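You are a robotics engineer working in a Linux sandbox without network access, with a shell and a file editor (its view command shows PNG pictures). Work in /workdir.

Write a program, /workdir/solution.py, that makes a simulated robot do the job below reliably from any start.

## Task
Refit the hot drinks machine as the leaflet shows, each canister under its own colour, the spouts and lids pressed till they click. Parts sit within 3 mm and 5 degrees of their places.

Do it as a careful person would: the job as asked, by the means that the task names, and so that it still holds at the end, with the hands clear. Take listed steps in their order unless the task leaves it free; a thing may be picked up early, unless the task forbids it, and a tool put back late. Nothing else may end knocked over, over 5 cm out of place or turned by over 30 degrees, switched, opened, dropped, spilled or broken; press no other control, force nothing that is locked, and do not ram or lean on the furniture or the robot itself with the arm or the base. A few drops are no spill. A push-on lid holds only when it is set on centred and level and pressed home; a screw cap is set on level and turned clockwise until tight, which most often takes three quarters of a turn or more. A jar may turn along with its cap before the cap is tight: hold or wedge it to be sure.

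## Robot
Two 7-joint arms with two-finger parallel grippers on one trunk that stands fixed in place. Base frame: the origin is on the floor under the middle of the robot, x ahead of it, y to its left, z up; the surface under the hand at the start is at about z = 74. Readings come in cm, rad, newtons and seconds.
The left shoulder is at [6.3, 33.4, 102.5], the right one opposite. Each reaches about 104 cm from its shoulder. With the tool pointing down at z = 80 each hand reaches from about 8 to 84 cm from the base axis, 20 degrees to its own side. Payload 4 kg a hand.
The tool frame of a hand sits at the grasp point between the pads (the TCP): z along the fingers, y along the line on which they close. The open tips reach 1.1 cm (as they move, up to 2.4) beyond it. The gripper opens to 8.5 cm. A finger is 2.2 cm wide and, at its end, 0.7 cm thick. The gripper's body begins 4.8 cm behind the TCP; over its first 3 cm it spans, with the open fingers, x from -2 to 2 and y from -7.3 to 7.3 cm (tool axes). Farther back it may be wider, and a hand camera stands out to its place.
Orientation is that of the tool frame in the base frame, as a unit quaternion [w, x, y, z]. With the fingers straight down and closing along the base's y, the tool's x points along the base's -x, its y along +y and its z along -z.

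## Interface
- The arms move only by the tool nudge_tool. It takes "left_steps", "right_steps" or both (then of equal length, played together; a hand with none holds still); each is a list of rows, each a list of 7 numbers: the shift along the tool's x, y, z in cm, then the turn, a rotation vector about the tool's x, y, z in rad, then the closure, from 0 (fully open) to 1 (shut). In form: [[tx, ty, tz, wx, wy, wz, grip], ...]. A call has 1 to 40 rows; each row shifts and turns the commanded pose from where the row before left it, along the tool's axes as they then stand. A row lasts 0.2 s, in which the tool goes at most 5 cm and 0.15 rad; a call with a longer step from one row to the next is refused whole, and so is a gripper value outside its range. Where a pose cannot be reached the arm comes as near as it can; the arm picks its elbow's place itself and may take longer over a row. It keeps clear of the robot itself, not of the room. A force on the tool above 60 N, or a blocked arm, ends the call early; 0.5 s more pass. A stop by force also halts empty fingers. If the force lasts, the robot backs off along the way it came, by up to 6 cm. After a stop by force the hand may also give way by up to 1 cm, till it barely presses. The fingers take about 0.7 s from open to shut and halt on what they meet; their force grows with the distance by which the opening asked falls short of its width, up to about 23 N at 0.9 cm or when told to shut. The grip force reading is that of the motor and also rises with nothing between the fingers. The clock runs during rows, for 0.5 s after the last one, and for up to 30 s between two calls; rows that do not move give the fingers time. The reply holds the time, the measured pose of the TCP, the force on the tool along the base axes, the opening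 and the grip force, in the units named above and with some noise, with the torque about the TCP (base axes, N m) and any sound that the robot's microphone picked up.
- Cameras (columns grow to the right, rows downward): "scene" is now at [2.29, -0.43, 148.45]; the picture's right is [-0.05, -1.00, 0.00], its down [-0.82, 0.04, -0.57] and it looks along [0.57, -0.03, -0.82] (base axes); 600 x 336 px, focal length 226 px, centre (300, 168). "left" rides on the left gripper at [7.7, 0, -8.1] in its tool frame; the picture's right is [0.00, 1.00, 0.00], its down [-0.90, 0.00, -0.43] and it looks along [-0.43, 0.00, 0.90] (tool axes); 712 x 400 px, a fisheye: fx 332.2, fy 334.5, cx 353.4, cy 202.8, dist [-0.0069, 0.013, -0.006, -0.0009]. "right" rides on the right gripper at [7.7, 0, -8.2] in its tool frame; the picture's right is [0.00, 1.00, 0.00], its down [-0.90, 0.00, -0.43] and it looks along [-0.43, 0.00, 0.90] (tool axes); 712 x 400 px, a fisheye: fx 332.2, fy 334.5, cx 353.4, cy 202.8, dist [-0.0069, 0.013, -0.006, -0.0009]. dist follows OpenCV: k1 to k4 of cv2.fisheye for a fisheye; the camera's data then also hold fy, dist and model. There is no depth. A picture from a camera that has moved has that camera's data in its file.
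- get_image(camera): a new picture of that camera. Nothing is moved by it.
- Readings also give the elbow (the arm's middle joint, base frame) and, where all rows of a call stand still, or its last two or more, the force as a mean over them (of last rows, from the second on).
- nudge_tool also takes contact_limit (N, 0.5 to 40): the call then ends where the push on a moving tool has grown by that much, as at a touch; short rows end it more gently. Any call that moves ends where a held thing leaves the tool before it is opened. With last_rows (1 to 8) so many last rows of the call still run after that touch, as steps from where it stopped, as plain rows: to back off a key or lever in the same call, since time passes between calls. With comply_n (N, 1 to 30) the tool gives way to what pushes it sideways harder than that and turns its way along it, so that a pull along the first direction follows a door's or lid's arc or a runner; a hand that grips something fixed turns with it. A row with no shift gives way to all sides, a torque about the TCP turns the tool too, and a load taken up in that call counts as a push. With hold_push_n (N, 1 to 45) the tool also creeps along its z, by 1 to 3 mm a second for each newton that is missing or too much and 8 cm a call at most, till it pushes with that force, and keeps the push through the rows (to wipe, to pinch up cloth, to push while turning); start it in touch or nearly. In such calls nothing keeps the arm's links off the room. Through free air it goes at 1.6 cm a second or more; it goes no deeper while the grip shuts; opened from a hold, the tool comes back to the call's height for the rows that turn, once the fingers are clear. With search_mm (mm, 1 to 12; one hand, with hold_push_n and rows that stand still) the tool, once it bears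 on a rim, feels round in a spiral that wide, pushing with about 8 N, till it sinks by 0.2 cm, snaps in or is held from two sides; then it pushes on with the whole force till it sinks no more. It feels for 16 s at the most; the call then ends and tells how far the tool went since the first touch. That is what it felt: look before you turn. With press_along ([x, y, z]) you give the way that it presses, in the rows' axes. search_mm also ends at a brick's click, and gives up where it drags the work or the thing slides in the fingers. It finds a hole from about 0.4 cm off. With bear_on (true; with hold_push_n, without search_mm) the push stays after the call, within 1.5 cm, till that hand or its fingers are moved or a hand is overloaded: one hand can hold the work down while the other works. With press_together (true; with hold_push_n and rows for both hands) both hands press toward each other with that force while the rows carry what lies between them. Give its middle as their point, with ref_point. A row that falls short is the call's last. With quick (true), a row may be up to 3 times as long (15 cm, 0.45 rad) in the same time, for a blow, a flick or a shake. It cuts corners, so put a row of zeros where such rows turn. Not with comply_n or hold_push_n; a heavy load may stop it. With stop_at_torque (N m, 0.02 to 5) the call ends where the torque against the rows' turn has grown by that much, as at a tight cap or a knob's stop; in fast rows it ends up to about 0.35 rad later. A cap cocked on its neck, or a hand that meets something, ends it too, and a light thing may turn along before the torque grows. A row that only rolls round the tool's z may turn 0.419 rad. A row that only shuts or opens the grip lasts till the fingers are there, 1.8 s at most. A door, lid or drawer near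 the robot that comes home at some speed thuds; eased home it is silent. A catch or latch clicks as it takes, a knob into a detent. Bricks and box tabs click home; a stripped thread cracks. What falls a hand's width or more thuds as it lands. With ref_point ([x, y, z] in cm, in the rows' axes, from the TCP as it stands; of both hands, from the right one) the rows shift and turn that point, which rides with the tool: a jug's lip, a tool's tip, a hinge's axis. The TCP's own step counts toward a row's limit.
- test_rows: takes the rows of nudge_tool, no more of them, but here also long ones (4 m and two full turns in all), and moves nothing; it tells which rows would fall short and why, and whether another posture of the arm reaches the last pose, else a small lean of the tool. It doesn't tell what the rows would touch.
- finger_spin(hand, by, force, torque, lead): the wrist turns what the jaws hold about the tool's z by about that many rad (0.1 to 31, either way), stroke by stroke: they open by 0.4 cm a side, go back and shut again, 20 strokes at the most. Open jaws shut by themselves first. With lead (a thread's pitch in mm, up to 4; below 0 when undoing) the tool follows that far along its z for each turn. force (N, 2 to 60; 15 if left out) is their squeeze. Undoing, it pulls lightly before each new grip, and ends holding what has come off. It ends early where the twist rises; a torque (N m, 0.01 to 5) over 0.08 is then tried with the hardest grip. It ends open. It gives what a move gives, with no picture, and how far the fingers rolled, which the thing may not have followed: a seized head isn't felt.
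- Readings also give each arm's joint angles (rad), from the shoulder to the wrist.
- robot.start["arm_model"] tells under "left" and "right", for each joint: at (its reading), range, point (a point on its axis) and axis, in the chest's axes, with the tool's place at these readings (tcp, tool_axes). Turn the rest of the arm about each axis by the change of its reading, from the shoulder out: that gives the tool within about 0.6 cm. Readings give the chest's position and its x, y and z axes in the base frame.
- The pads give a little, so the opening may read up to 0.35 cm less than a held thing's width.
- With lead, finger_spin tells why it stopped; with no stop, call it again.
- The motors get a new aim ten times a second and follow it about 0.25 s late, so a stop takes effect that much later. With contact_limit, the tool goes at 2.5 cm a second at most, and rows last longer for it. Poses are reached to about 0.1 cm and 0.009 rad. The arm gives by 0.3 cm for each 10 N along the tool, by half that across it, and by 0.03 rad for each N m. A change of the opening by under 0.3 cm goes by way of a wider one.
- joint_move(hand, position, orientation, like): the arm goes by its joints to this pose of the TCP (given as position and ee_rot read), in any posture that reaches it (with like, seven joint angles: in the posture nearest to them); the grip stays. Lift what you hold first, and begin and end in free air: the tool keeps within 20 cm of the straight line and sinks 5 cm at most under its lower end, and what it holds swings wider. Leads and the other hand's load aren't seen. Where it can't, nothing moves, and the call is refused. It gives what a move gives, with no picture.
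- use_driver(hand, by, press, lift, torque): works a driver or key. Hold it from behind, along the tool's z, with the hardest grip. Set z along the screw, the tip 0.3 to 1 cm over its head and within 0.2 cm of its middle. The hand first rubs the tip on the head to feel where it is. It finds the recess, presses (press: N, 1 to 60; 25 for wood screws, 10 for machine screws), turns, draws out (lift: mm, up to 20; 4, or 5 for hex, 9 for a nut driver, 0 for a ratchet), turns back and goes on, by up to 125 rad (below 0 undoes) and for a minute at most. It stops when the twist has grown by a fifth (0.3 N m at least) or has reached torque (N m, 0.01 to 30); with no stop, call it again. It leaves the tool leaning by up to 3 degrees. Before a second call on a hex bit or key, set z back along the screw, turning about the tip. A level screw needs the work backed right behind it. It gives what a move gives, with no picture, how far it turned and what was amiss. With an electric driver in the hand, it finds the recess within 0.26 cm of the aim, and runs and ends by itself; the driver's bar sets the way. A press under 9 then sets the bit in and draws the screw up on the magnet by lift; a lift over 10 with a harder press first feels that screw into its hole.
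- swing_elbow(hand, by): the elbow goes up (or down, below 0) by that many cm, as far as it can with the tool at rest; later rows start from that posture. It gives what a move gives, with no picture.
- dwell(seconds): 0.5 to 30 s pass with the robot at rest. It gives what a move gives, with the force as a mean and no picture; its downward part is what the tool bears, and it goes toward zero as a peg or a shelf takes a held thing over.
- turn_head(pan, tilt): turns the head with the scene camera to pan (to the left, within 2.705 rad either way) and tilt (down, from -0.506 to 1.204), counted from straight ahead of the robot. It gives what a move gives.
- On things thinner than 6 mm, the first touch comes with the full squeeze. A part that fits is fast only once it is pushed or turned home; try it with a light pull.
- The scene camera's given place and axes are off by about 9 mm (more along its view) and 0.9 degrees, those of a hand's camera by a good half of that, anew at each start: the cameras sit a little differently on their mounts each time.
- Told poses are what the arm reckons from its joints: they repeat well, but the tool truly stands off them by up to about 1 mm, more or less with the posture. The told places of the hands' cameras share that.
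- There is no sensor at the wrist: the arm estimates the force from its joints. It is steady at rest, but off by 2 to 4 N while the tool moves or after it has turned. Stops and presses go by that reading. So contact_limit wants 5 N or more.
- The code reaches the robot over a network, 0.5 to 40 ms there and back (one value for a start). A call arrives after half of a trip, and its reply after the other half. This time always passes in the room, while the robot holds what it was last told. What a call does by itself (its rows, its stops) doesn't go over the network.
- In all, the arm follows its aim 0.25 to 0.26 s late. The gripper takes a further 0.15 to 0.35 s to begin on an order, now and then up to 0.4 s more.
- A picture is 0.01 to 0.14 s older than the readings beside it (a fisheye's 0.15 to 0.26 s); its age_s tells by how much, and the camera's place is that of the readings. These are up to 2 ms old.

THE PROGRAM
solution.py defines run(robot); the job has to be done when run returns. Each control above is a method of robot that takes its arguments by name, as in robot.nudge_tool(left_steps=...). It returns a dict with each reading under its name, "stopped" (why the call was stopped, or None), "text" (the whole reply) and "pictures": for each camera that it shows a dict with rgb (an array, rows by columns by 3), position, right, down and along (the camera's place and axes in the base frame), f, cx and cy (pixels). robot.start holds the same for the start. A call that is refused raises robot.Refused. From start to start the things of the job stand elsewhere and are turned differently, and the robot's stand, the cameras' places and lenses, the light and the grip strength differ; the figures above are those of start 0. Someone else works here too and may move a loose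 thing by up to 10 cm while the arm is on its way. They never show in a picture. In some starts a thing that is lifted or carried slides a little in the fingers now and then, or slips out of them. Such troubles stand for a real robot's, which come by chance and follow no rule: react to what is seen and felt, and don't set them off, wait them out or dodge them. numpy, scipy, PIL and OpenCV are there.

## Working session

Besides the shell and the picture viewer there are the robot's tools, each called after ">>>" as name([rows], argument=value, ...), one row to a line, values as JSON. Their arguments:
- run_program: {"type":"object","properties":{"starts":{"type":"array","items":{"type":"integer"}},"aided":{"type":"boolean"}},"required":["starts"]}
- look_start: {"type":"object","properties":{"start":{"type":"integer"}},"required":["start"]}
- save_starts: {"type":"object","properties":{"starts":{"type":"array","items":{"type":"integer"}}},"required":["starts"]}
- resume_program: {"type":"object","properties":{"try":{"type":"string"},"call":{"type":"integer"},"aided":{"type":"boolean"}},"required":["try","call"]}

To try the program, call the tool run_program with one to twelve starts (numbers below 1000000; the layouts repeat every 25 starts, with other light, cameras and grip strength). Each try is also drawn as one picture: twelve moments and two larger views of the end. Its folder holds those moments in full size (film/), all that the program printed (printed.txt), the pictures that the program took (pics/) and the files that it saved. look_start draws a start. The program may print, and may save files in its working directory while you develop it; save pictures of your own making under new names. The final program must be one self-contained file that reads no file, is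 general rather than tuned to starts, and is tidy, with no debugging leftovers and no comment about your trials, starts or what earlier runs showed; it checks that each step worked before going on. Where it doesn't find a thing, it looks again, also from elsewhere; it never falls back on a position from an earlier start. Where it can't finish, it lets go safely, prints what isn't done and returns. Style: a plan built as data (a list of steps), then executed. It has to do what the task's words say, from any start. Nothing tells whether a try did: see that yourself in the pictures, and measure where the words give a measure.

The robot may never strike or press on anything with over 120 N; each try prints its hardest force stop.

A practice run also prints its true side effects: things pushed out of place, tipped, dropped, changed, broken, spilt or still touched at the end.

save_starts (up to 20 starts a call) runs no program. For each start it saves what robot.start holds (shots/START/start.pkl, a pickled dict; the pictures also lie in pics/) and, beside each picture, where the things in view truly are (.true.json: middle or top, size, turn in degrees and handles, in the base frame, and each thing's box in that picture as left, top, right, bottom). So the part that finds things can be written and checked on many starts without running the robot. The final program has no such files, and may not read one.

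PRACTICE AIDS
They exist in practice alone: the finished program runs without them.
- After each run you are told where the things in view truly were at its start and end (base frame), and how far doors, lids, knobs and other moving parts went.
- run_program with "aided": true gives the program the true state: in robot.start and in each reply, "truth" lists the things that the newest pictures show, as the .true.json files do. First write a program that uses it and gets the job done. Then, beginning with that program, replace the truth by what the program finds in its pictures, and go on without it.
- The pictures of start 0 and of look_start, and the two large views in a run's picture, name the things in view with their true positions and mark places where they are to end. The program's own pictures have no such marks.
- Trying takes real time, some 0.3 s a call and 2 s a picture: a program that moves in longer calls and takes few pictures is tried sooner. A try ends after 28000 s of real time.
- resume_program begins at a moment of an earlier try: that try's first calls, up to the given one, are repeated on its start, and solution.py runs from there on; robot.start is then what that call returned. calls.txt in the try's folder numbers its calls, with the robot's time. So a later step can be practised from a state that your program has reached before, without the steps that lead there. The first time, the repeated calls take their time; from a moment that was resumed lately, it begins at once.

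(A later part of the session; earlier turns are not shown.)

```bash
cd /workdir; cat src/h_job.py
```

```text
# ---------------------------------------------------------------- doing the job

# Where each hand looks first: eye and target in the machine's frame, and heading; mirrored for the right hand.
SURVEY = [((-16, 24, 40), (-2, 22, 0), 0), ((-19, 3, 29), (0, 0, 11), 0), ((-14, -15, 24), (0, 0, 14), 55),
          ((2, 5, 48), (5, 17, 0), 90), ((22, 25, 44), (10, 22, 0), 180)]
# Where they look for what is still missing.
SECOND_LOOK = [((28, 27, 36), (31, 12, 0), -90), ((8, 22, 30), (12, 16, 0), -90), ((-20, 0, 26), (-8, 0, 0), 0),
               ((-8, 34, 34), (-2, 36, 0), 0), ((12, 34, 34), (22, 34, 0), 0)]
# Where they look for what has fallen onto the machine.
OVER_MACHINE = [((-15, 7, 36), (2, 0, 16), -10), ((-2, 16, 46), (6, 0, 18), -60)]
DOWN = np.array([0, 0, -1.0])
PERCHES = (1.2, 3.4)  # heights at which a fallen part may lie on other things
MOVES = 12  # the most that one step may take


class Job:
    """Carries out the plan's steps, checking each."""

    def __init__(self, robot, plan):
        self.robot, self.plan = robot, plan
        self.hands = [Hand(robot, name) for name in HANDS]
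        self.world = World(self.hands, [HOLDER] + [step.kind for step in plan])
        self.planner = Planner(self.world)

    @contextlib.contextmanager
    def reporting(self, doing):
        """Tells of a trouble instead of ending on it."""
        try:
            yield
        except (Trouble, self.robot.Refused) as trouble:
            print(f"{doing}: {trouble}")
            note("TROUBLE", trouble)  # dev
            self.world.machine is not None and snapshot(self)  # dev

    # ------------------------------------------------------------ getting about

    def travel(self, hand, goal):
        """Takes the hand to the goal along a free way; False if there is none."""
        planner, balls = self.planner, hand.balls()
        posture = planner.better_posture(hand, balls, planner.obstacles())
        if posture is not None:
            note("posture", hand.joints, posture)  # dev
            hand.take_posture(posture)
        routes = planner.routes(hand, hand.pose, hand.joints, goal, balls, planner.obstacles(), now=True)
        for poses, _ in itertools.islice(routes, 4):
            if hand.can_follow(poses):
                stopped = hand.follow(poses, 3)
                note("travel", hand.name, len(poses), np.round(apart(hand.pose, goal), 2), stopped)  # dev
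                if stopped:
                    raise Trouble(stopped)
                return True
            note("cannot follow")  # dev
        return False

    def reach(self, stance, goal):
        hand = stance.hand
        if not self.travel(hand, goal) and not hand.load:
            self.park(hand)
            self.travel(hand, goal)
        if np.any(np.array(apart(hand.pose, goal)) > (1.5, 10)):
            self.planner.failures.append((hand.name, stance.tool))
            raise Trouble(f"no free way for the {hand.name} hand")

    def park(self, hand):
        spot = hand.parking
        if np.linalg.norm(hand.pose[:3, 3] - spot[:3, 3]) > 5:
            roll = np.clip(hand.arm.roll(hand.pose, hand.joints), -150, 150)
            for share in (1, 0.6, 0):
                if self.travel(hand, spot @ pointing(hand.arm.bearing(spot) + share * roll - 180)):
                    return
            raise Trouble(f"no free way for the {hand.name} hand")

    def back_off(self, hand):
        hand.follow([hand.pose @ shift(0, 0, -depth) for depth in (0.5, 1.1, 2, 3.5, 5.3, HOVER)])

    # ------------------------------------------------------------ looking

    def look(self, hand, eye, target, heading):
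        """The view from the eye or a place near it; None if the hand can't get there."""
        with self.reporting("looking round"):
            self.park(self.world.other(hand))
            for pose in itertools.islice(self.planner.viewpoints(hand, eye, target, heading), 3):
                if self.travel(hand, pose):
                    return hand.view()
        return None

    def tour(self, stations):
        """The views from the stations, first with one hand and then, mirrored, with the other."""
        for hand in self.hands:
            side, machine = hand.arm.side, self.world.machine
            for eye, target, heading in stations:
                places = apply(machine, np.multiply([eye, target], (1, side, 1)))
                view = self.look(hand, *places, yaw_of(machine) + side * heading)
                if view:
                    yield view

    def find_machine(self):
        views = [hand.view(self.robot.start) for hand in self.hands]
        for hand, (heading, lean) in itertools.product(self.hands, ((0, 20), (-30, 10), (30, 10), (0, 35))):
            if any(self.world.find_machine(view) for view in views):
                return views
            hand.follow(sweep(hand.pose, shift(*hand.pose[:3, 3]) @ pointing(heading, lean)))
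            views = [hand.view()]
        raise Trouble("the machine is nowhere to be seen")

    def survey(self):
        world, views = self.world, []
        for view in itertools.chain(self.find_machine(), self.tour(SURVEY)):
            views.append(view)
            world.calibrate(view)
        for view in views:
            view.pose = view.tool @ view.hand.camera
        note("machine", world.machine[:3, 3], yaw_of(world.machine), [hand.mount for hand in self.hands])  # dev
        self.search(world.parts, views)
        world.mark_out()

    def search(self, parts, views=()):
        """Finds the parts that are missing anywhere on the table, looking from more places if need be."""
        more = self.tour(SECOND_LOOK if views else [SURVEY[0], SURVEY[3], SURVEY[4], *SECOND_LOOK])
        views, area = list(views) or list(itertools.islice(more, 3)), (apply(self.world.machine, (8, -3, 0)), (36, 52))
        self.world.find_parts(parts, views, *area)
        while any(part.pose is None and part.kind.grips for part in parts):
            new = list(itertools.islice(more, 3))
            views += new
            self.world.find_parts(parts, views, *area, () if new else PERCHES)
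            if not new:
                return

    def track_down(self, part):
        """Looks from several sides for a part that lies near its trace or on the machine, whichever way up."""
        spot, part.pose, part.trace = np.r_[part.trace[:2], self.world.table], None, None
        hands = sorted(self.hands, key=lambda hand: -hand.arm.side * spot[1])
        views = (self.look(hand, apply(shift(*spot) @ turn("z", heading), (-9, 0, 29)), spot, heading)
                 for hand in hands for heading in (0, 90 * hand.arm.side, -90 * hand.arm.side, 180))
        self.world.find_parts([part], list(itertools.islice(filter(None, views), 3)), spot, (22, 22), PERCHES)
        if part.pose is None:
            seats = [step.home(self.world) for step in self.plan if step.kind is part.kind and not self.is_done(step)]
            self.world.find_on_machine(part, list(self.tour(OVER_MACHINE)), seats)

    def observe(self, hand, target):
        """Takes a picture, finds the target's exact place in it and follows up parts that have been moved."""
        world, view = self.world, hand.view()
        for part in sorted(world.loose, key=lambda part: part is not target):
            before = part.pose
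            pose, share, count = world.settle(part.kind, before, [view], part)
            if part is target:  # dev
                note("observe", part.kind.name, round(share, 2), count, np.round(untwist(inverse(before) @ pose), 2), truth(part.kind, pose))  # dev
            if share > 0.55 and (part is target or apart(before, pose)[0] > 1):
                part.pose = pose
            elif share < 0.4 and count > 40 or part is target:
                part.pose = None
                world.find_parts([part], [view], before[:3, 3], (18, 18))
                note("moved?", part.kind.name, round(share, 2), count, np.round(before[:3, 3], 1), part.pose is not None)  # dev
                if part.pose is None and (part is not target or share > 0.35):
                    part.pose = pose if part is target else before
                elif part.pose is None or part.pose[2, 2] < before[2, 2] - 0.1:
                    part.trace = before[:3, 3]

    def register(self, hand):
        """A picture whose place is corrected by the machine's edges in it."""
        world, view = self.world, hand.view()
        seen, share, count = refine(MACHINE, world.machine, [view], (0.1, 0.1, 0.1, 0.004, 0.004, 0.004),
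                                    ((5, 3, 2, 1.5),), world.bodies()[1:] + hand.carrying(), view.pose)
        fix = world.machine @ inverse(seen) if share > 0.5 and count > 40 else np.eye(4)
        note("register", round(share, 2), count, np.round(untwist(inverse(shift(*hand.pose[:3, 3])) @ fix @ shift(*hand.pose[:3, 3])), 3))  # dev
        view.pose, view.tool = fix @ view.pose, fix @ view.tool
        return view

    def check_load(self, hand, view):
        """Finds how the part sits in the fingers now; True if it has slid."""
        kind, grasp = hand.load.kind, hand.grasp
        expected = view.tool @ inverse(grasp.tool)
        frame = shift(*apply(expected, grasp.point))
        frame[:3, :3] = view.tool[:3, :3]
        bodies = self.world.bodies()
        fits = [refine(kind.solids, shift(0, 0, -sag) @ expected, [view], (0.04, 0.06, 0.04, 0.01, 0.015, 0.015),
                       ((5, 3, 2, 1.5),), bodies, frame) for sag in (0, 0.3, 0.6)]
        fits.append(refine(kind.solids, expected, [view], (0.5, 0.1, 0.5, 0.04, 0.15, 0.06),
                           ((22, 16, 11), (8, 5, 3), (2, 1.5)), bodies, frame))
        pose, share, _ = fits[np.argmax([share for _, share, _ in fits] - np.array([0, 0.08, 0.14, 0.25]))]
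        note("load", kind.name, _, "firm %.2f" % fits[0][1], "sag %.2f %.2f" % (fits[1][1], fits[2][1]), "loose %.2f" % fits[3][1], np.round(untwist(inverse(frame) @ pose @ inverse(expected) @ frame), 2), truth(kind, pose))  # dev
        if share < 0.4:
            raise Trouble(f"the {kind.name} isn't in the fingers as it should be")
        hand.grasp = Grasp(inverse(pose) @ view.tool, grasp.point, grasp.width)
        return np.any(np.array(apart(expected, pose)) > (0.45, 4))

    # ------------------------------------------------------------ handling

    def pick_up(self, part, stance):
        world, hand, grasp = self.world, stance.hand, stance.grasp
        hold = inverse(part.pose) @ stance.tool
        self.park(world.other(hand))
        hand.set_jaws(stance.opening)
        self.reach(stance, stance.tool @ shift(0, 0, -HOVER))
        self.observe(hand, part)
        if part.pose is None or np.any(np.array(apart(part.pose @ hold, stance.tool)) > (1.0, 8)):
            self.planner.failures.append((hand.name, stance.tool))
            raise Trouble(f"the {part.kind.name} has been moved")
        tool = part.pose @ hold
        if not self.planner.is_free(part, tool, stance.opening):
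            raise Trouble(f"no room for the fingers at the {part.kind.name}")
        if hand.glide(tool, [apply(tool, (0, 0, -3.5))]):
            self.planner.failures.append((hand.name, tool))
            raise Trouble(f"the fingers met something at the {part.kind.name}")
        pose, share, _ = world.settle(part.kind, part.pose, [hand.view()], part)
        note("close", round(share, 2), _, np.round(untwist(inverse(part.pose) @ pose), 2), truth(part.kind, pose))  # dev
        if share < 0.35 or apart(pose, part.pose)[0] > 0.6:
            part.trace = part.pose[:3, 3]
            raise Trouble(f"the {part.kind.name} has been moved")
        hand.set_jaws(0)
        note("grip", hand.name, part.kind.name, hand.opening, hand.force)  # dev
        if abs(hand.opening - grasp.width) > 0.45:
            raise Trouble(f"the fingers missed the {part.kind.name}")
        view, pose = hand.view(), tool @ inverse(grasp.tool)
        frame = shift(*apply(pose, grasp.point)) @ turn("z", heading_of(tool))
        spreads = (0.1, 0.2, 0, 0, 0, 0.04 * (len(part.kind.yaws(pose)) > 1))
        pose, *_ = refine(part.kind.solids, pose, [view], spreads, ((10, 6), (4, 3, 2, 1.5)), world.bodies(part), frame)
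        note("held", np.round(_, 2), np.round(untwist(inverse(frame) @ pose @ grasp.tool @ inverse(tool) @ frame), 2), truth(part.kind, pose))  # dev
        hand.load, hand.grasp, hand.source = part, Grasp(inverse(pose) @ hand.pose, grasp.point, grasp.width), pose
        part.pose = None
        way = stance.way[::-1] @ inverse(stance.tool) @ hand.pose
        stopped = hand.glide(way[-1], way[:-1, :3, 3], limit=12)
        if stopped:
            raise Trouble(stopped)

    def aim(self, hand, step, goal):
        """Looks at the held part and its seat; returns the tool's pose at which it sits there."""
        world, view = self.world, self.register(hand)
        if self.check_load(hand, view):
            raise Slid
        base = next((part for part in world.parts if step and part.step and part.kind is step.onto
                     and abs(part.step.seat[1] - step.seat[1]) < 1), None)
        if base:
            held = [(hand.load.kind.solids, view.tool @ inverse(hand.grasp.tool))]
            spreads = (0.05, 0.1, 0, 0, 0, 0.01 * bool(base.kind.folds))
            pose, share, _ = refine(base.kind.solids, base.pose, [view], spreads, ((5, 3, 2, 1.5),),
                                    world.bodies(base) + held)
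            note("base", base.kind.name, round(share, 2), _, np.round(pose[:3, 3] - base.pose[:3, 3], 2), truth(base.kind, pose))  # dev
            base.pose = pose if share > 0.5 else base.pose
            goal = base.pose @ inverse(base.step.home(world)) @ goal
        return hand.pose @ inverse(view.tool) @ goal @ hand.grasp.tool

    def tuck_in(self, hand, tool, step):
        """Dips one corner of a flat part into its frame, feels for the wall beside it and levels the part there.

        Returns the tool's pose at which the part goes down along that wall."""
        side, (x, y) = hand.arm.side, step.corner
        corner = shift(*apply(step.goal(self.world), (x, side * y, 0))) @ turn("z", yaw_of(self.world.machine))
        outward, hold = side * corner[:3, 1], inverse(corner) @ tool
        hand.glide(corner @ shift(0, -0.35 * side, 0.3) @ turn("x", -3 * side) @ hold, stride=0.3)
        start = hand.pose
        hand.glide(shift(*outward) @ start, stride=0.1, limit=6)
        wall = side * ((hand.pose[:3, 3] - start[:3, 3]) @ outward - 0.38)
        hand.glide(corner @ shift(0, wall, 0.3) @ hold, stride=0.2)
        note("tuck", round(wall, 2), hand.force)  # dev
        return corner @ shift(0, wall, 0) @ hold

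    def grip_higher(self, hand, opening):
        """Takes a part that stands in its seat a little higher up, so that the fingertips have room below."""
        grasp, before = hand.grasp, hand.pose
        hand.set_jaws(opening)
        hand.glide(shift(0, 0, 0.35) @ before, stride=0.2)
        hand.set_jaws(0)
        hand.grasp = Grasp(grasp.tool @ inverse(before) @ hand.pose, grasp.point, grasp.width)

    def set_in(self, hand, stance, step):
        """From just over the seat, lowers the part and presses it home; True if it got there."""
        raised = shift(*stance.way[-1, :3, 3] - stance.tool[:3, 3])
        tool = self.aim(hand, step, stance.part)
        for _ in range(3):
            if hand.glide(raised @ tool):
                return False
            last, tool = tool, self.aim(hand, step, stance.part)
            note("aim", np.round(tool[:3, 3] - stance.tool[:3, 3], 2), np.round(apart(last, tool), 2))  # dev
            if apart(last, tool)[0] < 0.2:
                break
        hand.clicked = False
        entry = self.tuck_in(hand, tool, step) if step.corner else tool
        hand.glide(shift(0, 0, -0.6) @ entry, [(*entry[:2, 3], hand.pose[2, 3] - 0.1)], 0.2, 6)
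        note("touch", np.round(hand.pose[:3, 3] - tool[:3, 3], 2), hand.force, hand.clicked)  # dev
        if step.corner:
            hand.glide(shift(*(tool - hand.pose)[:2, 3]) @ hand.pose, stride=0.1)
            note("centred", np.round(hand.pose[:3, 3] - tool[:3, 3], 2), hand.force)  # dev
        elif (step.clicks or hand.pose[2, 3] - tool[2, 3] > 0.25) and not hand.clicked:
            hand.feel(16 if step.clicks else 10, DOWN, search_mm=3)
            note("felt", np.round(hand.pose[:3, 3] - tool[:3, 3], 2), hand.force, hand.clicked)  # dev
        if step.clicks:
            hand.glide(shift(0, 0, -1.0) @ hand.pose, (), 0.1, 14)
            note("press", np.round(hand.pose[:3, 3] - tool[:3, 3], 2), hand.force, hand.clicked)  # dev
        if step.clicks and not hand.clicked and hand.pose[2, 3] - tool[2, 3] < 0.3:
            self.grip_higher(hand, stance.opening)
            hand.glide(shift(0, 0, -1.0) @ hand.pose, (), 0.1, 14)
            note("again", np.round(hand.pose[:3, 3] - tool[:3, 3], 2), hand.force, hand.clicked)  # dev
        if hand.clicked if step.clicks else hand.pose[2, 3] - tool[2, 3] < 0.25:
            return True
        hand.glide(raised @ tool, limit=15)
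        return False

    def let_go(self, hand, opening, pose):
        """Opens the fingers, leaving the part at about that pose, and draws the hand back."""
        part = hand.load
        hand.set_jaws(opening)
        part.pose, hand.load = pose, None
        self.back_off(hand)

    def deliver(self, move, step):
        """Takes the held part to its place; True if that is the step's seat and it went in."""
        hand, part, stance = move.pick.hand, move.part, move.place
        for _ in range(5):
            with contextlib.suppress(Slid):
                self.reach(stance, stance.way[0] @ inverse(stance.grasp.tool) @ hand.grasp.tool)
                if not move.final:
                    if self.check_load(hand, hand.view()):
                        raise Slid
                    break
                for pose in stance.way[1:-1]:
                    hand.glide(pose @ inverse(stance.grasp.tool) @ hand.grasp.tool)
                if self.set_in(hand, stance, step):
                    self.let_go(hand, stance.opening, step.goal(self.world))
                    return True
            note("slid or stuck")  # dev
            hand.glide(stance.way[0] @ inverse(stance.grasp.tool) @ hand.grasp.tool, stance.way[:0:-1, :3, 3], limit=12)
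            self.planner.failures.append((hand.name, stance.tool))
            stance = self.planner.restance(hand, stance.part, step.way if move.final else LIFT)
            if stance is None:
                raise Trouble(f"the {part.kind.name} can't be set down as it is held")
        else:
            raise Trouble(f"the {part.kind.name} doesn't go in")
        self.put_down(hand, stance)
        return False

    def put_down(self, hand, stance):
        tool = stance.part @ hand.grasp.tool
        hand.glide(shift(0, 0, 1) @ tool)
        hand.glide(shift(0, 0, -0.7) @ tool, (), 0.2, 5)
        part = hand.load
        self.let_go(hand, stance.opening, part.kind.rested(stance.part, self.world.table))
        self.observe(hand, part)

    def push_home(self, part, step):
        world = self.world
        stance = self.planner.pusher(part, step)
        if stance is None:
            raise Trouble(f"no way to push the {part.kind.name} home")
        hand = stance.hand
        self.park(world.other(hand))
        hand.set_jaws(0)
        self.reach(stance, stance.way[0])
        hand.glide(stance.way[-1], stance.way[1:-1, :3, 3])
        forward = world.machine[:3, 0]
        hand.glide(shift(*0.8 * forward) @ stance.tool, (), 0.3, 8)
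        note("pushed", np.round(hand.pose[:3, 3] - stance.tool[:3, 3], 2), hand.force)  # dev
        part.pose, part.pushes = step.home(world), part.pushes + 1
        hand.glide(shift(*-1.5 * forward) @ hand.pose)
        hand.set_jaws(WIDEST)
        self.back_off(hand)
        return hand

    def inspect(self, hand, part, step):
        """Finds a part that should be in its seat, from a second place if need be, and notes whether it is."""
        kind, home, others = part.kind, step.home(self.world), self.world.bodies(part)
        widths, spin = ((12, 8, 5), (3, 2, 1.5)), 0.04 * bool(kind.folds)
        part.pose = home
        for again in (True, False):
            view = self.register(hand)
            level = refine(kind.solids, home, [view], (0.3, 0.3, 0.03, 0, 0, spin), widths, others)
            free = refine(kind.solids, level[0], [view], (0.4, 0.4, 0.4, 0.1, 0.1, spin), widths, others)
            pose, share, _ = free if free[1] > level[1] + 0.2 else level
            note("inspect", kind.name, _, "level %.2f" % level[1], np.round(untwist(inverse(home) @ level[0]), 2), "free %.2f" % free[1], np.round(untwist(inverse(home) @ free[0]), 2), truth(kind, pose))  # dev
            if share > 0.4 and np.all(np.array(kind.misfit(pose, home)) < (0.4, 4)):
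                part.pose, part.step = pose, step
                return
            if not (again and self.look(hand, apply(home, (-15, 0, 17)), home[:3, 3], yaw_of(home))):
                break
        part.pose, part.trace = (pose, None) if share > 0.4 else (None, home[:3, 3])

    def still_holds(self, hand):
        hand.follow([], 2)
        try:
            return hand.opening > hand.grasp.width - 0.6 and self.check_load(hand, hand.view()) is not None
        except Trouble:
            return hand.opening > 0.6

    def unload(self, hand):
        """Puts what the hand holds back, or on another free spot of the table; leaves a trace if it has fallen."""
        world, part = self.world, hand.load
        spots = [hand.source] * bool(hand.source[2, 3] < world.table + 5)
        for spot in itertools.chain(spots, itertools.islice(self.planner.spots(part, hand.pose[:3, 3]), 40)):
            stances = (self.planner.restance(hand, shift(0, 0, rise) @ spot, LIFT) for rise in (0, 0.9))
            stance = next(filter(None, stances), None)
            if stance:
                if not self.still_holds(hand):
                    break
                with self.reporting(part.kind.name):
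                    if self.travel(hand, stance.way[0]):
                        self.put_down(hand, stance)
                if hand.load is None:
                    return
        if self.still_holds(hand):
            hand.glide(shift(0, 0, world.table - hand.pose[2, 3]) @ hand.pose, limit=6)
        self.let_go(hand, hand.opening + 1.5 + hand.grasp.width * (hand.opening < 0.1), None)
        part.trace = (hand.source[:3, 3] + 2 * hand.pose[:3, 3]) / 3

    def recover(self):
        """After a trouble: sets down what a hand still holds, and draws the fingers back."""
        for hand in self.hands:
            with self.reporting("letting go"):
                if hand.load:
                    self.unload(hand)
                if self.planner.is_hemmed_in(hand):
                    hand.set_jaws(min(WIDEST, hand.opening + 1.2))
                    self.back_off(hand)

    # ------------------------------------------------------------ the steps

    def is_done(self, step):
        return any(part.step is step for part in self.world.parts)

    def spares(self, kind):
        """The loose parts of that kind. What has been lost is looked for first."""
        for part in self.world.parts:
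            if part.trace is not None:
                self.track_down(part)
        parts = [part for part in self.world.parts if part.kind is kind and part.step is None]
        if all(part.pose is None for part in parts):
            self.search(parts)
        if all(part.pose is None for part in parts):
            raise Trouble(f"the {kind.name} is nowhere to be seen")
        return [part for part in parts if part.pose is not None]

    def advance(self, step, parts):
        """Makes one move toward the step with one of the parts."""
        world, part = self.world, parts[0]
        if part.pushes > 1 or not (step.slides and step.is_under_way(world, part.pose)):
            snapshot(self)  # dev
            move = self.planner.plan(parts, step)
            if move is None:
                for part in parts:
                    part.trace = part.pose[:3, 3]
                raise Trouble("no way to take it to its place")
            part, hand = move.part, move.pick.hand
            note("move", part.kind.name, move.pick.hand.name, move.final, "%.1f" % move.cost, *["%d/%d" % (heading_of(s.tool), np.degrees(np.arctan2(-s.tool[2, 0], -s.tool[2, 2]))) for s in (move.pick, move.place)], move.pick.grasp.width, move.pick.opening, move.place.opening)  # dev
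            self.pick_up(part, move.pick)
            part.pushes = 0
            if not self.deliver(move, step):
                return
        if step.slides:
            hand = self.push_home(part, step)
        self.inspect(hand, part, step)

    def fit(self, step):
        for _ in range(MOVES):
            parts = self.spares(step.kind)
            with self.reporting(step.kind.name):
                self.advance(step, parts)
                if self.is_done(step):
                    return
                continue
            self.recover()
        raise Trouble(f"the {step.kind.name} can't be fitted")

    def withdraw(self):
        """Leaves both hands empty and clear of everything."""
        if self.world.machine is not None:
            if any(hand.load for hand in self.hands):
                self.recover()
            for hand in self.hands:
                with self.reporting("withdrawing"):
                    self.park(hand)
```

```bash
cd /workdir; ls runs | tail -15; ls runs/021*104* | head; grep -h -E "tuck|centred|inspect (grille|drip|tray)" runs/021*/printed.txt | head -70
```

```text
020_start61
020_start63
020_start71
021_start104
021_start105
021_start106
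021_start107
021_start108
021_start109
021_start116
021_start117
021_start118
021_start120
021_start123
021_start124
calls.txt
film
film.png
log.pkl
notes.txt
pics
printed.txt
solution.py
worlds.pkl
```

```bash
cd /workdir; cat src/i_plan.py; cat src/d_arm.py
```

```text
# ---------------------------------------------------------------- the plan

@dataclass(frozen=True)
class Step:
    """One part to its seat, as the leaflet shows. Places are in the machine's frame."""

    kind: Kind
    seat: tuple
    way: tuple  # the offsets by which it comes in; the last is just over the seat
    onto: Kind = None  # the part that takes it
    clicks: bool = False
    slides: float = 0.0  # how far in front of its seat it is set down, to be pushed home
    tip: tuple = (0, 0)  # how much it is raised and tipped forward there
    push: tuple = None  # where on it (x, z) the fingertips push
    corner: tuple = None  # the corner (x, y to either side) with which it goes in first

    def home(self, world):
        return world.machine @ shift(*self.seat)

    def goal(self, world):
        """Where the hand brings it."""
        return self.home(world) @ shift(-self.slides, 0, self.tip[0]) @ turn("y", self.tip[1])

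    def is_under_way(self, world, pose):
        """Whether a part at that pose stands in line with the seat, so that a push takes it home."""
        x = apply(inverse(self.home(world)), pose[:3, 3])[0]
        distance, angle = self.kind.misfit(pose, self.home(world) @ shift(x))
        return -self.slides - 1.5 < x < -0.25 and distance < 0.9 and angle < 12


def from_above(height):
    return (0, 0, height + 4), (0, 0, height)


LANES = (LANE, -LANE)
PLAN = [Step(TRAY, (-2.1, 0, 1.2), ((-1.5, 0, 6), (-0.3, 0, 1.7)), slides=3.5, tip=(0.17, -8), push=(-4.95, 1.5)),
        Step(GRILLE, (-2.1, 0, 3.1), ((-4, 0, 4), (-1.5, 0, 1.5), (-0.3, 0, 1.1)), slides=2.9, tip=(0.57, 9),
             push=(-1.4, 1.95), corner=(3.6, 7.6)),
        *(Step(SPOUT, (0, y, 9.6), from_above(3.8), clicks=True) for y in LANES),
        *(Step(FUNNEL, (0, y, 13.4), from_above(2.0), onto=SPOUT) for y in LANES),
        *(Step(TRAP, (0, y, 17.2), from_above(1.8), onto=FUNNEL) for y in LANES),
        Step(TEA, (10.15, LANE, 19.6), from_above(2.0)),
        Step(COFFEE, (10.15, -LANE, 19.6), from_above(2.0)),
        *(Step(CHUTE, (0, y, 18.3), from_above(2.8), onto=TRAP) for y in LANES),
        Step(LID, (10.15, LANE, 29.5), from_above(1.8), onto=TEA, clicks=True),
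        Step(LID, (10.15, -LANE, 29.5), from_above(1.8), onto=COFFEE, clicks=True)]


def run(robot):
    job = Job(robot, PLAN)
    with job.reporting("giving up"):
        job.survey()
        for step in PLAN:
            job.fit(step)
    job.withdraw()
    for step in PLAN:
        if not job.is_done(step):
            print(f"not done: the {step.kind.name} at {step.seat} in the machine's frame")
# ---------------------------------------------------------------- the arms' joints

class Arm:
    """Kinematics of one arm, for many postures at once."""

    def __init__(self, start, hand):
        model = start["arm_model"][hand]
        chest = placed(start["chest position"], start["chest axes"])
        self.zero = np.array(model["at"])
        self.low, self.high = np.array(model["range"]).T
        self.points = apply(chest, model["point"])
        self.axes = unit(np.array(model["axis"])) @ chest[:3, :3].T
        self.screws = np.zeros((7, 1, 4, 4))
        self.screws[:, 0, :3, :3] = np.cross(np.eye(3), self.axes[:, None])
        self.screws[:, 0, :3, 3] = np.cross(self.points, self.axes)
        self.tool = chest @ placed(model["tcp"], model["tool_axes"])
        self.side = 1 if hand == "left" else -1

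    def forward(self, joints):
        """Tool poses, and a point on each joint's axis with that axis."""
        angles = (np.atleast_2d(joints) - self.zero).T[..., None, None]
        steps = np.eye(4) + np.sin(angles) * self.screws + (1 - np.cos(angles)) * (self.screws @ self.screws)
        poses = np.stack(list(itertools.accumulate(steps, np.matmul)), 1)
        points, axes = np.moveaxis(poses[..., :3, :3] @ np.dstack([self.points, self.axes]), 3, 0)
        return poses[:, -1] @ self.tool, points + poses[..., :3, 3], axes

    def solve(self, poses, seeds, rounds, margin, ease=np.ones(7)):
        """The postures next to the seeds that give the poses, and which of them do."""
        poses = np.reshape(poses, (-1, 4, 4))
        low, high = self.low + margin, self.high - margin
        joints = np.clip(np.broadcast_to(seeds, (len(poses), 7)), low, high)
        for _ in range(rounds):
            tools, points, axes = self.forward(joints)
            error = np.c_[(poses[:, :3, 3] - tools[:, :3, 3]) / 30,
                          Rotation.from_matrix(poses[:, :3, :3] @ tools[:, :3, :3].transpose(0, 2, 1)).as_rotvec()]
            size = np.linalg.norm(error, axis=1)
            if size.max() < 1e-3:
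                break
            slopes = np.concatenate([np.cross(axes, tools[:, None, :3, 3] - points) / 30, axes], 2) * ease[:, None]
            for _ in range(2):
                step = ease * (slopes @ np.linalg.solve(slopes.transpose(0, 2, 1) @ slopes + 2e-3 * np.eye(6),
                                                        error[..., None]))[..., 0]
                slopes = slopes * ~(((joints >= high) & (step > 0)) | ((joints <= low) & (step < 0)))[..., None]
            joints = np.clip(joints + step / np.maximum(1, abs(step).max(1, keepdims=True) / 0.4), low, high)
        return joints, size < 3e-3

    def track(self, poses, joints):
        """The postures that the arm passes through along the poses; None if it can't, or if its wrist turns over."""
        postures, first = [], joints
        for pose in poses:
            (joints,), (reached,) = self.solve(pose, joints, 8, 0.02)
            if not reached or joints[3] < 0.25:
                return None
            postures.append(joints)
        before, after = (abs(posture[4]) > (2.3 if posture[5] > 0 else 1.4) for posture in (first, joints))
        return None if after and not before else np.array(postures)

    def wrist(self, poses):
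        """The way from the shoulder to the wrist."""
        return poses[..., :3, 3] - 31 * poses[..., :3, 2] - self.points[1]

    def within_reach(self, poses):
        return abs(np.linalg.norm(self.wrist(poses), axis=-1) - 48.7) < 24.2

    def bearing(self, poses):
        wrists = self.wrist(poses)
        return np.degrees(np.arctan2(wrists[..., 1], wrists[..., 0]))

    def roll(self, poses, joints=None):
        """How far the tool is wound from the middle of its range; given a posture, on that one's side."""
        roll = wrap(heading_of(poses) - self.bearing(poses) + 180)
        if joints is not None:
            now = -self.side * np.degrees(joints[6] + joints[4] * np.cos(joints[5]))
            roll = now + wrap(roll - now)
        return roll

    def guess(self, poses, joints=None):
        """Postures with the elbow up for the poses, and which of them reach."""
        poses = np.reshape(poses, (-1, 4, 4))
        seeds = np.tile([0, 0.4, 0, 1.5, 0, 1.2, 0], (len(poses), 1))
        seeds[:, [0, 6]] = -self.side * np.radians(np.c_[self.bearing(poses), self.roll(poses, joints)])
        postures, reached = self.solve(poses, seeds, 30, 0.07, np.array([1, 1, 0.35, 1, 1, 1, 1]))
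        return postures, reached & (postures[:, 3] > 0.3)

    def links(self, joints):
        """Balls along the arm from its foot to the wrist, for each posture."""
        points = self.forward(joints)[1]
        ends = [points[:, 1] - (0, 0, 28), points[:, 1], points[:, 3], points[:, 5]]
        spots = np.stack([a + (b - a) * share for a, b in zip(ends, ends[1:]) for share in np.arange(1, 8) / 7], 1)
        return np.dstack([spots, np.full(spots.shape[:2], 6.0)])


class Trouble(Exception):
    """Something didn't go as planned."""


class Slid(Exception):
    """The held part has moved in the fingers."""


class Hand:
    """One arm with its gripper and camera: its last readings, and the calls that move it."""

    def __init__(self, robot, name):
        self.robot, self.name, self.arm = robot, name, Arm(robot.start, name)
        self.closure, self.mount, self.clicked = 0.0, np.zeros(6), False
        self.load, self.grasp, self.source = None, None, None  # the part held, how, and where it stood
        self.parking = shift(28, 66 * self.arm.side, 110)
        self.parked = self.arm.guess(self.parking @ pointing(self.arm.bearing(self.parking) - 90))[0][0]
        self.read(robot.start)
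        picture = robot.start["pictures"][name]
        axes = [picture[axis] for axis in ("right", "down", "along")]
        self.told = inverse(self.pose) @ placed(picture["position"], axes)

    @property
    def camera(self):
        """The camera's pose in the tool frame: as told, and corrected for how it sits on its mount."""
        return self.told @ twist(self.mount)

    def read(self, reply):
        self.pose = shift(*reply[self.name + "_position"])
        self.pose[:3, :3] = Rotation.from_quat(np.roll(reply[self.name + "_ee_rot"], -1)).as_matrix()
        self.joints = np.array(reply[self.name + "_joint angles"])
        self.opening = reply[self.name + "_grip_width"]
        self.force = np.array(reply[self.name + "_force"])  # dev
        self.clicked |= any(word in str(reply.get("heard")) for word in ("snap", "click"))
        return reply.get("stopped") or ("out of reach" if "out of reach" in reply.get("text", "") else None)

    def rows(self, poses):
        return [[*untwist(inverse(a) @ b).tolist(), self.closure] for a, b in zip([self.pose, *poses], poses)]

    def follow(self, poses, rest=2, **guards):
        """Goes through the poses and comes to rest; returns why it stopped early, if it did."""
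        rows = self.rows(list(poses)) + [[0.0] * 6 + [self.closure]] * rest
        for first in range(0, len(rows), 40):
            stopped = self.read(self.robot.nudge_tool(**{self.name + "_steps": rows[first:first + 40]}, **guards))
            if stopped:
                return stopped
        return None

    def glide(self, goal, corners=(), stride=0.5, limit=7):
        """Goes slowly to a near pose, and stops at a touch; returns why it stopped, if it did."""
        return self.follow(sweep(self.pose, goal, corners, stride=stride), contact_limit=limit)

    def feel(self, force, way, **search):
        """Presses that way (in the base's axes) with the force."""
        return self.follow([], 5, hold_push_n=force, press_along=(way @ self.pose[:3, :3]).tolist(), **search)

    def balls(self):
        """The hand and its load, in the tool frame."""
        balls = hand_balls(round(self.opening, 1))
        return np.r_[balls, carried(self.load.kind.balls, inverse(self.grasp.tool))[0]] if self.load else balls

    def carrying(self):
        return [(self.load.kind.solids, self.pose @ inverse(self.grasp.tool))] if self.load else []

    def can_follow(self, poses):
        sparse = list(poses)[::-1][::1 + len(poses) // 40][::-1]
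        return "fall short" not in self.robot.test_rows(**{self.name + "_steps": self.rows(sparse)})["text"]

    def set_jaws(self, opening):
        closure = float(np.clip(1 - opening / WIDEST, 0, 1))
        if closure != self.closure:
            self.closure = closure
            self.follow([], 1)

    def take_posture(self, joints):
        pose = self.arm.forward(joints)[0][0]
        quaternion = np.roll(Rotation.from_matrix(pose[:3, :3]).as_quat(), 1)
        with contextlib.suppress(self.robot.Refused):
            self.read(self.robot.joint_move(hand=self.name, position=pose[:3, 3].tolist(),
                                            orientation=quaternion.tolist(), like=list(joints)))

    def view(self, reply=None):
        return View((reply or self.robot.get_image(camera=self.name))["pictures"][self.name], self)


def sweep(start, goal, corners=(), spin=None, stride=4.0):
    """Poses from start to goal by way of the corners, turning about the vertical by spin degrees."""
    spin = wrap(heading_of(goal) - heading_of(start)) if spin is None else spin
    rest = untwist(inverse(turn("z", spin) @ start) @ goal)[3:]
    points = np.array([start[:3, 3], *corners, goal[:3, 3]])
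    lengths = np.linalg.norm(np.diff(points, axis=0), axis=1)
    shares = np.linalg.norm(np.diff(points[:, :2], axis=0), axis=1)
    shares[len(shares) // 2] += 1e-3
    shares /= shares.sum()
    angle = np.radians(abs(spin)) + np.linalg.norm(rest)
    counts = np.ceil(np.maximum(lengths / stride, shares * angle / min(0.13, stride / 20))).astype(int)
    marks = np.concatenate([leg + np.arange(1, count + 1) / count for leg, count in enumerate(np.maximum(counts, 1))])
    done = np.interp(marks, range(len(points)), np.r_[0, shares.cumsum()])[:, None]
    poses = np.tile(np.eye(4), (len(marks), 1, 1))
    poses[:, :3, :3] = (Rotation.from_rotvec(done * (0, 0, np.radians(spin))).as_matrix() @ start[:3, :3]
                        @ Rotation.from_rotvec(done * rest).as_matrix())
    poses[:, :3, 3] = np.array([np.interp(marks, range(len(points)), column) for column in points.T]).T
    return poses
```

```bash
cd /workdir; grep -h -E "tuck|centred|inspect (grille|drip|tray)|pushed" runs/021*/notes.txt | cut -c1-220 | head -90
```

```text
 162 #68 pushed [0.04 0.03 0.12] [-1.4 -0.7 -1.2]
 168 #72 inspect drip tray 125 level 0.78 [-0.   -0.08 -0.01  0.    0.    0.  ] free 0.92 [-0.02 -0.15 -0.06  0.01  0.02  0.01] 
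 198 #91 tuck -0.31 [-0.5  4.9  0.2]
 202 #93 centred [-0.02 -0.02 -0.03] [ 0.4 -0.2 -1. ]
 215 #100 pushed [0.38 0.06 0.17] [ 0.5 -1.3 -0.8]
 221 #104 inspect grille 85 level 0.66 [ 0.03 -0.16  0.01  0.    0.    0.  ] free 0.68 [ 0.02 -0.18  0.04  0.    0.01  0.  ] 
 862 #374 slid or stuck
 186 #78 pushed [-0.01  0.01  0.03] [-0.6  1.3  1.1]
 192 #82 inspect drip tray 125 level 0.80 [-0.03  0.09 -0.    0.    0.    0.  ] free 0.94 [-0.14  0.19 -0.01 -0.01  0.02 -0.01] 
 236 #105 tuck 0.4 [ 0.  -5.  -0.9]
 240 #107 centred [ 0.06 -0.    0.01] [0.8 1.  0.1]
 266 #117 pushed [ 0.23 -0.06  0.13] [ 0.3 -1.1 -1.3]
 272 #121 inspect grille 85 level 0.67 [ 0.09  0.12  0.01  0.    0.   -0.  ] free 0.66 [ 0.11  0.12  0.03 -0.    0.01 -0.  ] 
 154 #67 pushed [-0.04 -0.03  0.04] [-1.9 -0.8 -0.4]
 161 #71 inspect drip tray 125 level 0.74 [ 0.01  0.07 -0.    0.    0.    0.  ] free 0.92 [-0.1   0.17 -0.03 -0.01  0.02 -0.01] 
 191 #90 tuck -0.33 [0.2 3.8 1.2]
 194 #92 centred [-0.03 -0.01 -0.  ] [-0.8 -0.8  0.6]
 207 #99 pushed [ 0.16 -0.01  0.17] [ 0.1 -0.2 -1.5]
 213 #103 inspect grille 84 level 0.64 [ 0.05 -0.02  0.01  0.    0.   -0.  ] free 0.69 [ 0.05 -0.05  0.02  0.01  0.01 -0.  ] 
 148 #63 pushed [-0.17 -0.03 -0.02] [-1.4 -0.2 -1. ]
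 154 #67 inspect drip tray 106 level 0.74 [-0.01  0.    0.    0.    0.    0.  ] free 0.89 [ 0.29  0.   -0.15  0.   -0.05  0.  ] 
 254 #109 tuck -0.32 [0.2 6.  1.9]
 257 #111 centred [-0.03 -0.01  0.02] [ 0.2 -0.9  1.2]
 270 #118 pushed [0.65 0.07 0.23] [-2.5  0.6  2.1]
 276 #122 inspect grille 92 level 0.66 [ 0.12 -0.06  0.01  0.    0.    0.  ] free 0.73 [ 0.05 -0.17  0.07  0.02  0.    0.02] 
 150 #63 pushed [ 0.04  0.11 -0.07] [ 0.3 -2.1 -0.6]
 156 #67 inspect drip tray 125 level 0.72 [-0.   -0.02 -0.01  0.    0.   -0.  ] free 0.89 [-0.2   0.01  0.01 -0.    0.03 -0.01] 
 186 #86 tuck 0.25 [-2.4 -4.6  1.8]
 190 #88 centred [-0.04  0.07  0.01] [-0.7  1.2 -1.1]
 203 #95 pushed [ 0.38 -0.03  0.17] [-3.2 -1.9 -0.2]
 209 #99 inspect grille 83 level 0.66 [-0.    0.13  0.01  0.    0.    0.01] free 0.71 [-0.06  0.28  0.13 -0.02  0.03 -0.02] 
 149 #62 pushed [ 0.04 -0.01  0.01] [-1.5 -0.5 -1.4]
 154 #66 inspect drip tray 124 level 0.79 [ 0.  -0.1 -0.   0.   0.  -0. ] free 0.87 [-0.06 -0.15 -0.04  0.    0.02  0.01] 
 185 #85 tuck 0.33 [ 0.2 -4.1  0.5]
 188 #87 centred [0.03 0.11 0.06] [ 0.2  0.5 -0.1]
 202 #94 pushed [ 0.41 -0.06  0.17] [-4.5  2.4  3. ]
 207 #98 inspect grille 70 level 0.64 [-0.07  0.09 -0.    0.    0.   -0.02] free 0.64 [-0.05  0.19  0.1  -0.    0.04 -0.03] 
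 110 #50 slid or stuck
 160 #70 pushed [-0.05 -0.03 -0.14] [-1.8 -0.6 -2.4]
 165 #74 inspect drip tray 123 level 0.82 [-0.01 -0.12 -0.    0.    0.    0.  ] free 0.90 [-0.09 -0.22 -0.    0.01  0.01  0.02] 
 195 #93 tuck 0.35 [-0.6 -4.1  2.7]
 198 #95 centred [-0.01  0.06  0.04] [ 0.8 -0.3 -1.1]
 211 #102 pushed [ 0.16 -0.02  0.08] [ 1.6  0.1 -0.1]
 217 #106 inspect grille 69 level 0.60 [ 0.03  0.08 -0.    0.    0.   -0.01] free 0.67 [-0.01  0.07  0.04  0.01  0.01  0.  ] 
 158 #67 pushed [0.14 0.11 0.01] [-2.9  0.8 -1.5]
 164 #71 inspect drip tray 125 level 0.81 [ 0.    0.08 -0.    0.    0.   -0.  ] free 0.88 [-0.12  0.04  0.    0.01  0.02  0.01] 
 195 #90 tuck -0.33 [0.9 0.7 2.1]
 198 #92 centred [ 0.   -0.16  0.01] [ 0.9 -1.1 -0.8]
 212 #99 pushed [0.57 0.05 0.07] [-1.8 -0.5  0.2]
 218 #103 inspect grille 82 level 0.61 [ 0.08 -0.08  0.01  0.    0.   -0.  ] free 0.63 [ 0.07 -0.03  0.04 -0.01  0.01 -0.01] 
 173 #69 pushed [0.04 0.06 0.09] [ 0.1  0.2 -0.4]
 179 #73 inspect drip tray 122 level 0.70 [ 0.01  0.08 -0.    0.    0.    0.  ] free 0.92 [-0.07  0.2  -0.05 -0.    0.03 -0.01] 
 210 #92 tuck -0.41 [-0.4  6.2  1. ]
 213 #94 centred [-0.03 -0.12  0.04] [ 0.  -0.1 -1.3]
 227 #101 pushed [ 0.38 -0.01  0.15] [-2.2 -0.2  1.7]
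 233 #105 inspect grille 72 level 0.63 [ 0.04 -0.18 -0.    0.    0.   -0.  ] free 0.63 [ 0.17 -0.15 -0.05  0.    0.01 -0.  ] 
 161 #65 pushed [ 0.07 -0.05  0.04] [-1.1  2.1  1.3]
 167 #69 inspect drip tray 125 level 0.84 [ 0.    0.08 -0.01  0.    0.    0.  ] free 0.89 [-0.03  0.04 -0.03  0.    0.01  0.  ] 
 204 #91 tuck 0.33 [-2.  -2.7  0.9]
 207 #93 centred [ 0.05 -0.01  0.02] [ 1.  -0.1 -1. ]
 220 #100 pushed [ 0.6  -0.05  0.2 ] [-2.2 -1.3  1.2]
 226 #104 inspect grille 85 level 0.65 [0.1  0.13 0.01 0.   0.   0.  ] free 0.66 [0.08 0.12 0.05 0.   0.01 0.  ] 
 350 #160 slid or stuck
 148 #63 pushed [0.03 0.03 0.06] [-0.8  1.   0.6]
 154 #67 inspect drip tray 125 level 0.73 [-0.03 -0.06 -0.    0.    0.   -0.  ] free 0.89 [-0.21 -0.08  0.02  0.    0.03  0.  ] 
 180 #85 tuck -0.35 [-0.5  5.9 -0.6]
 183 #87 centred [-0.04 -0.07  0.02] [ 0.  -1.4 -0.8]
 197 #94 pushed [0.37 0.14 0.14] [-5.4 -1.8  2.8]
 202 #98 inspect grille 85 level 0.72 [ 0.05 -0.08  0.01  0.    0.   -0.  ] free 0.73 [ 0.07 -0.08  0.02  0.    0.01 -0.  ] 
 174 #69 pushed [ 0.07  0.   -0.03] [-1.9 -0.1 -0.3]
 180 #73 inspect drip tray 123 level 0.80 [-0.   -0.01 -0.    0.    0.   -0.  ] free 0.91 [-0.1  -0.13 -0.01  0.01  0.02  0.01] 
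 211 #92 tuck -0.38 [-2.3  4.1  2.3]
 214 #94 centred [-0.01 -0.04  0.01] [ 0.3  0.1 -0.6]
 228 #101 pushed [0.49 0.05 0.14] [-4.1  0.   3.8]
 234 #105 inspect grille 85 level 0.70 [ 0.1  -0.09  0.01  0.    0.   -0.  ] free 0.70 [ 0.1  -0.08  0.03 -0.    0.01 -0.  ] 
```

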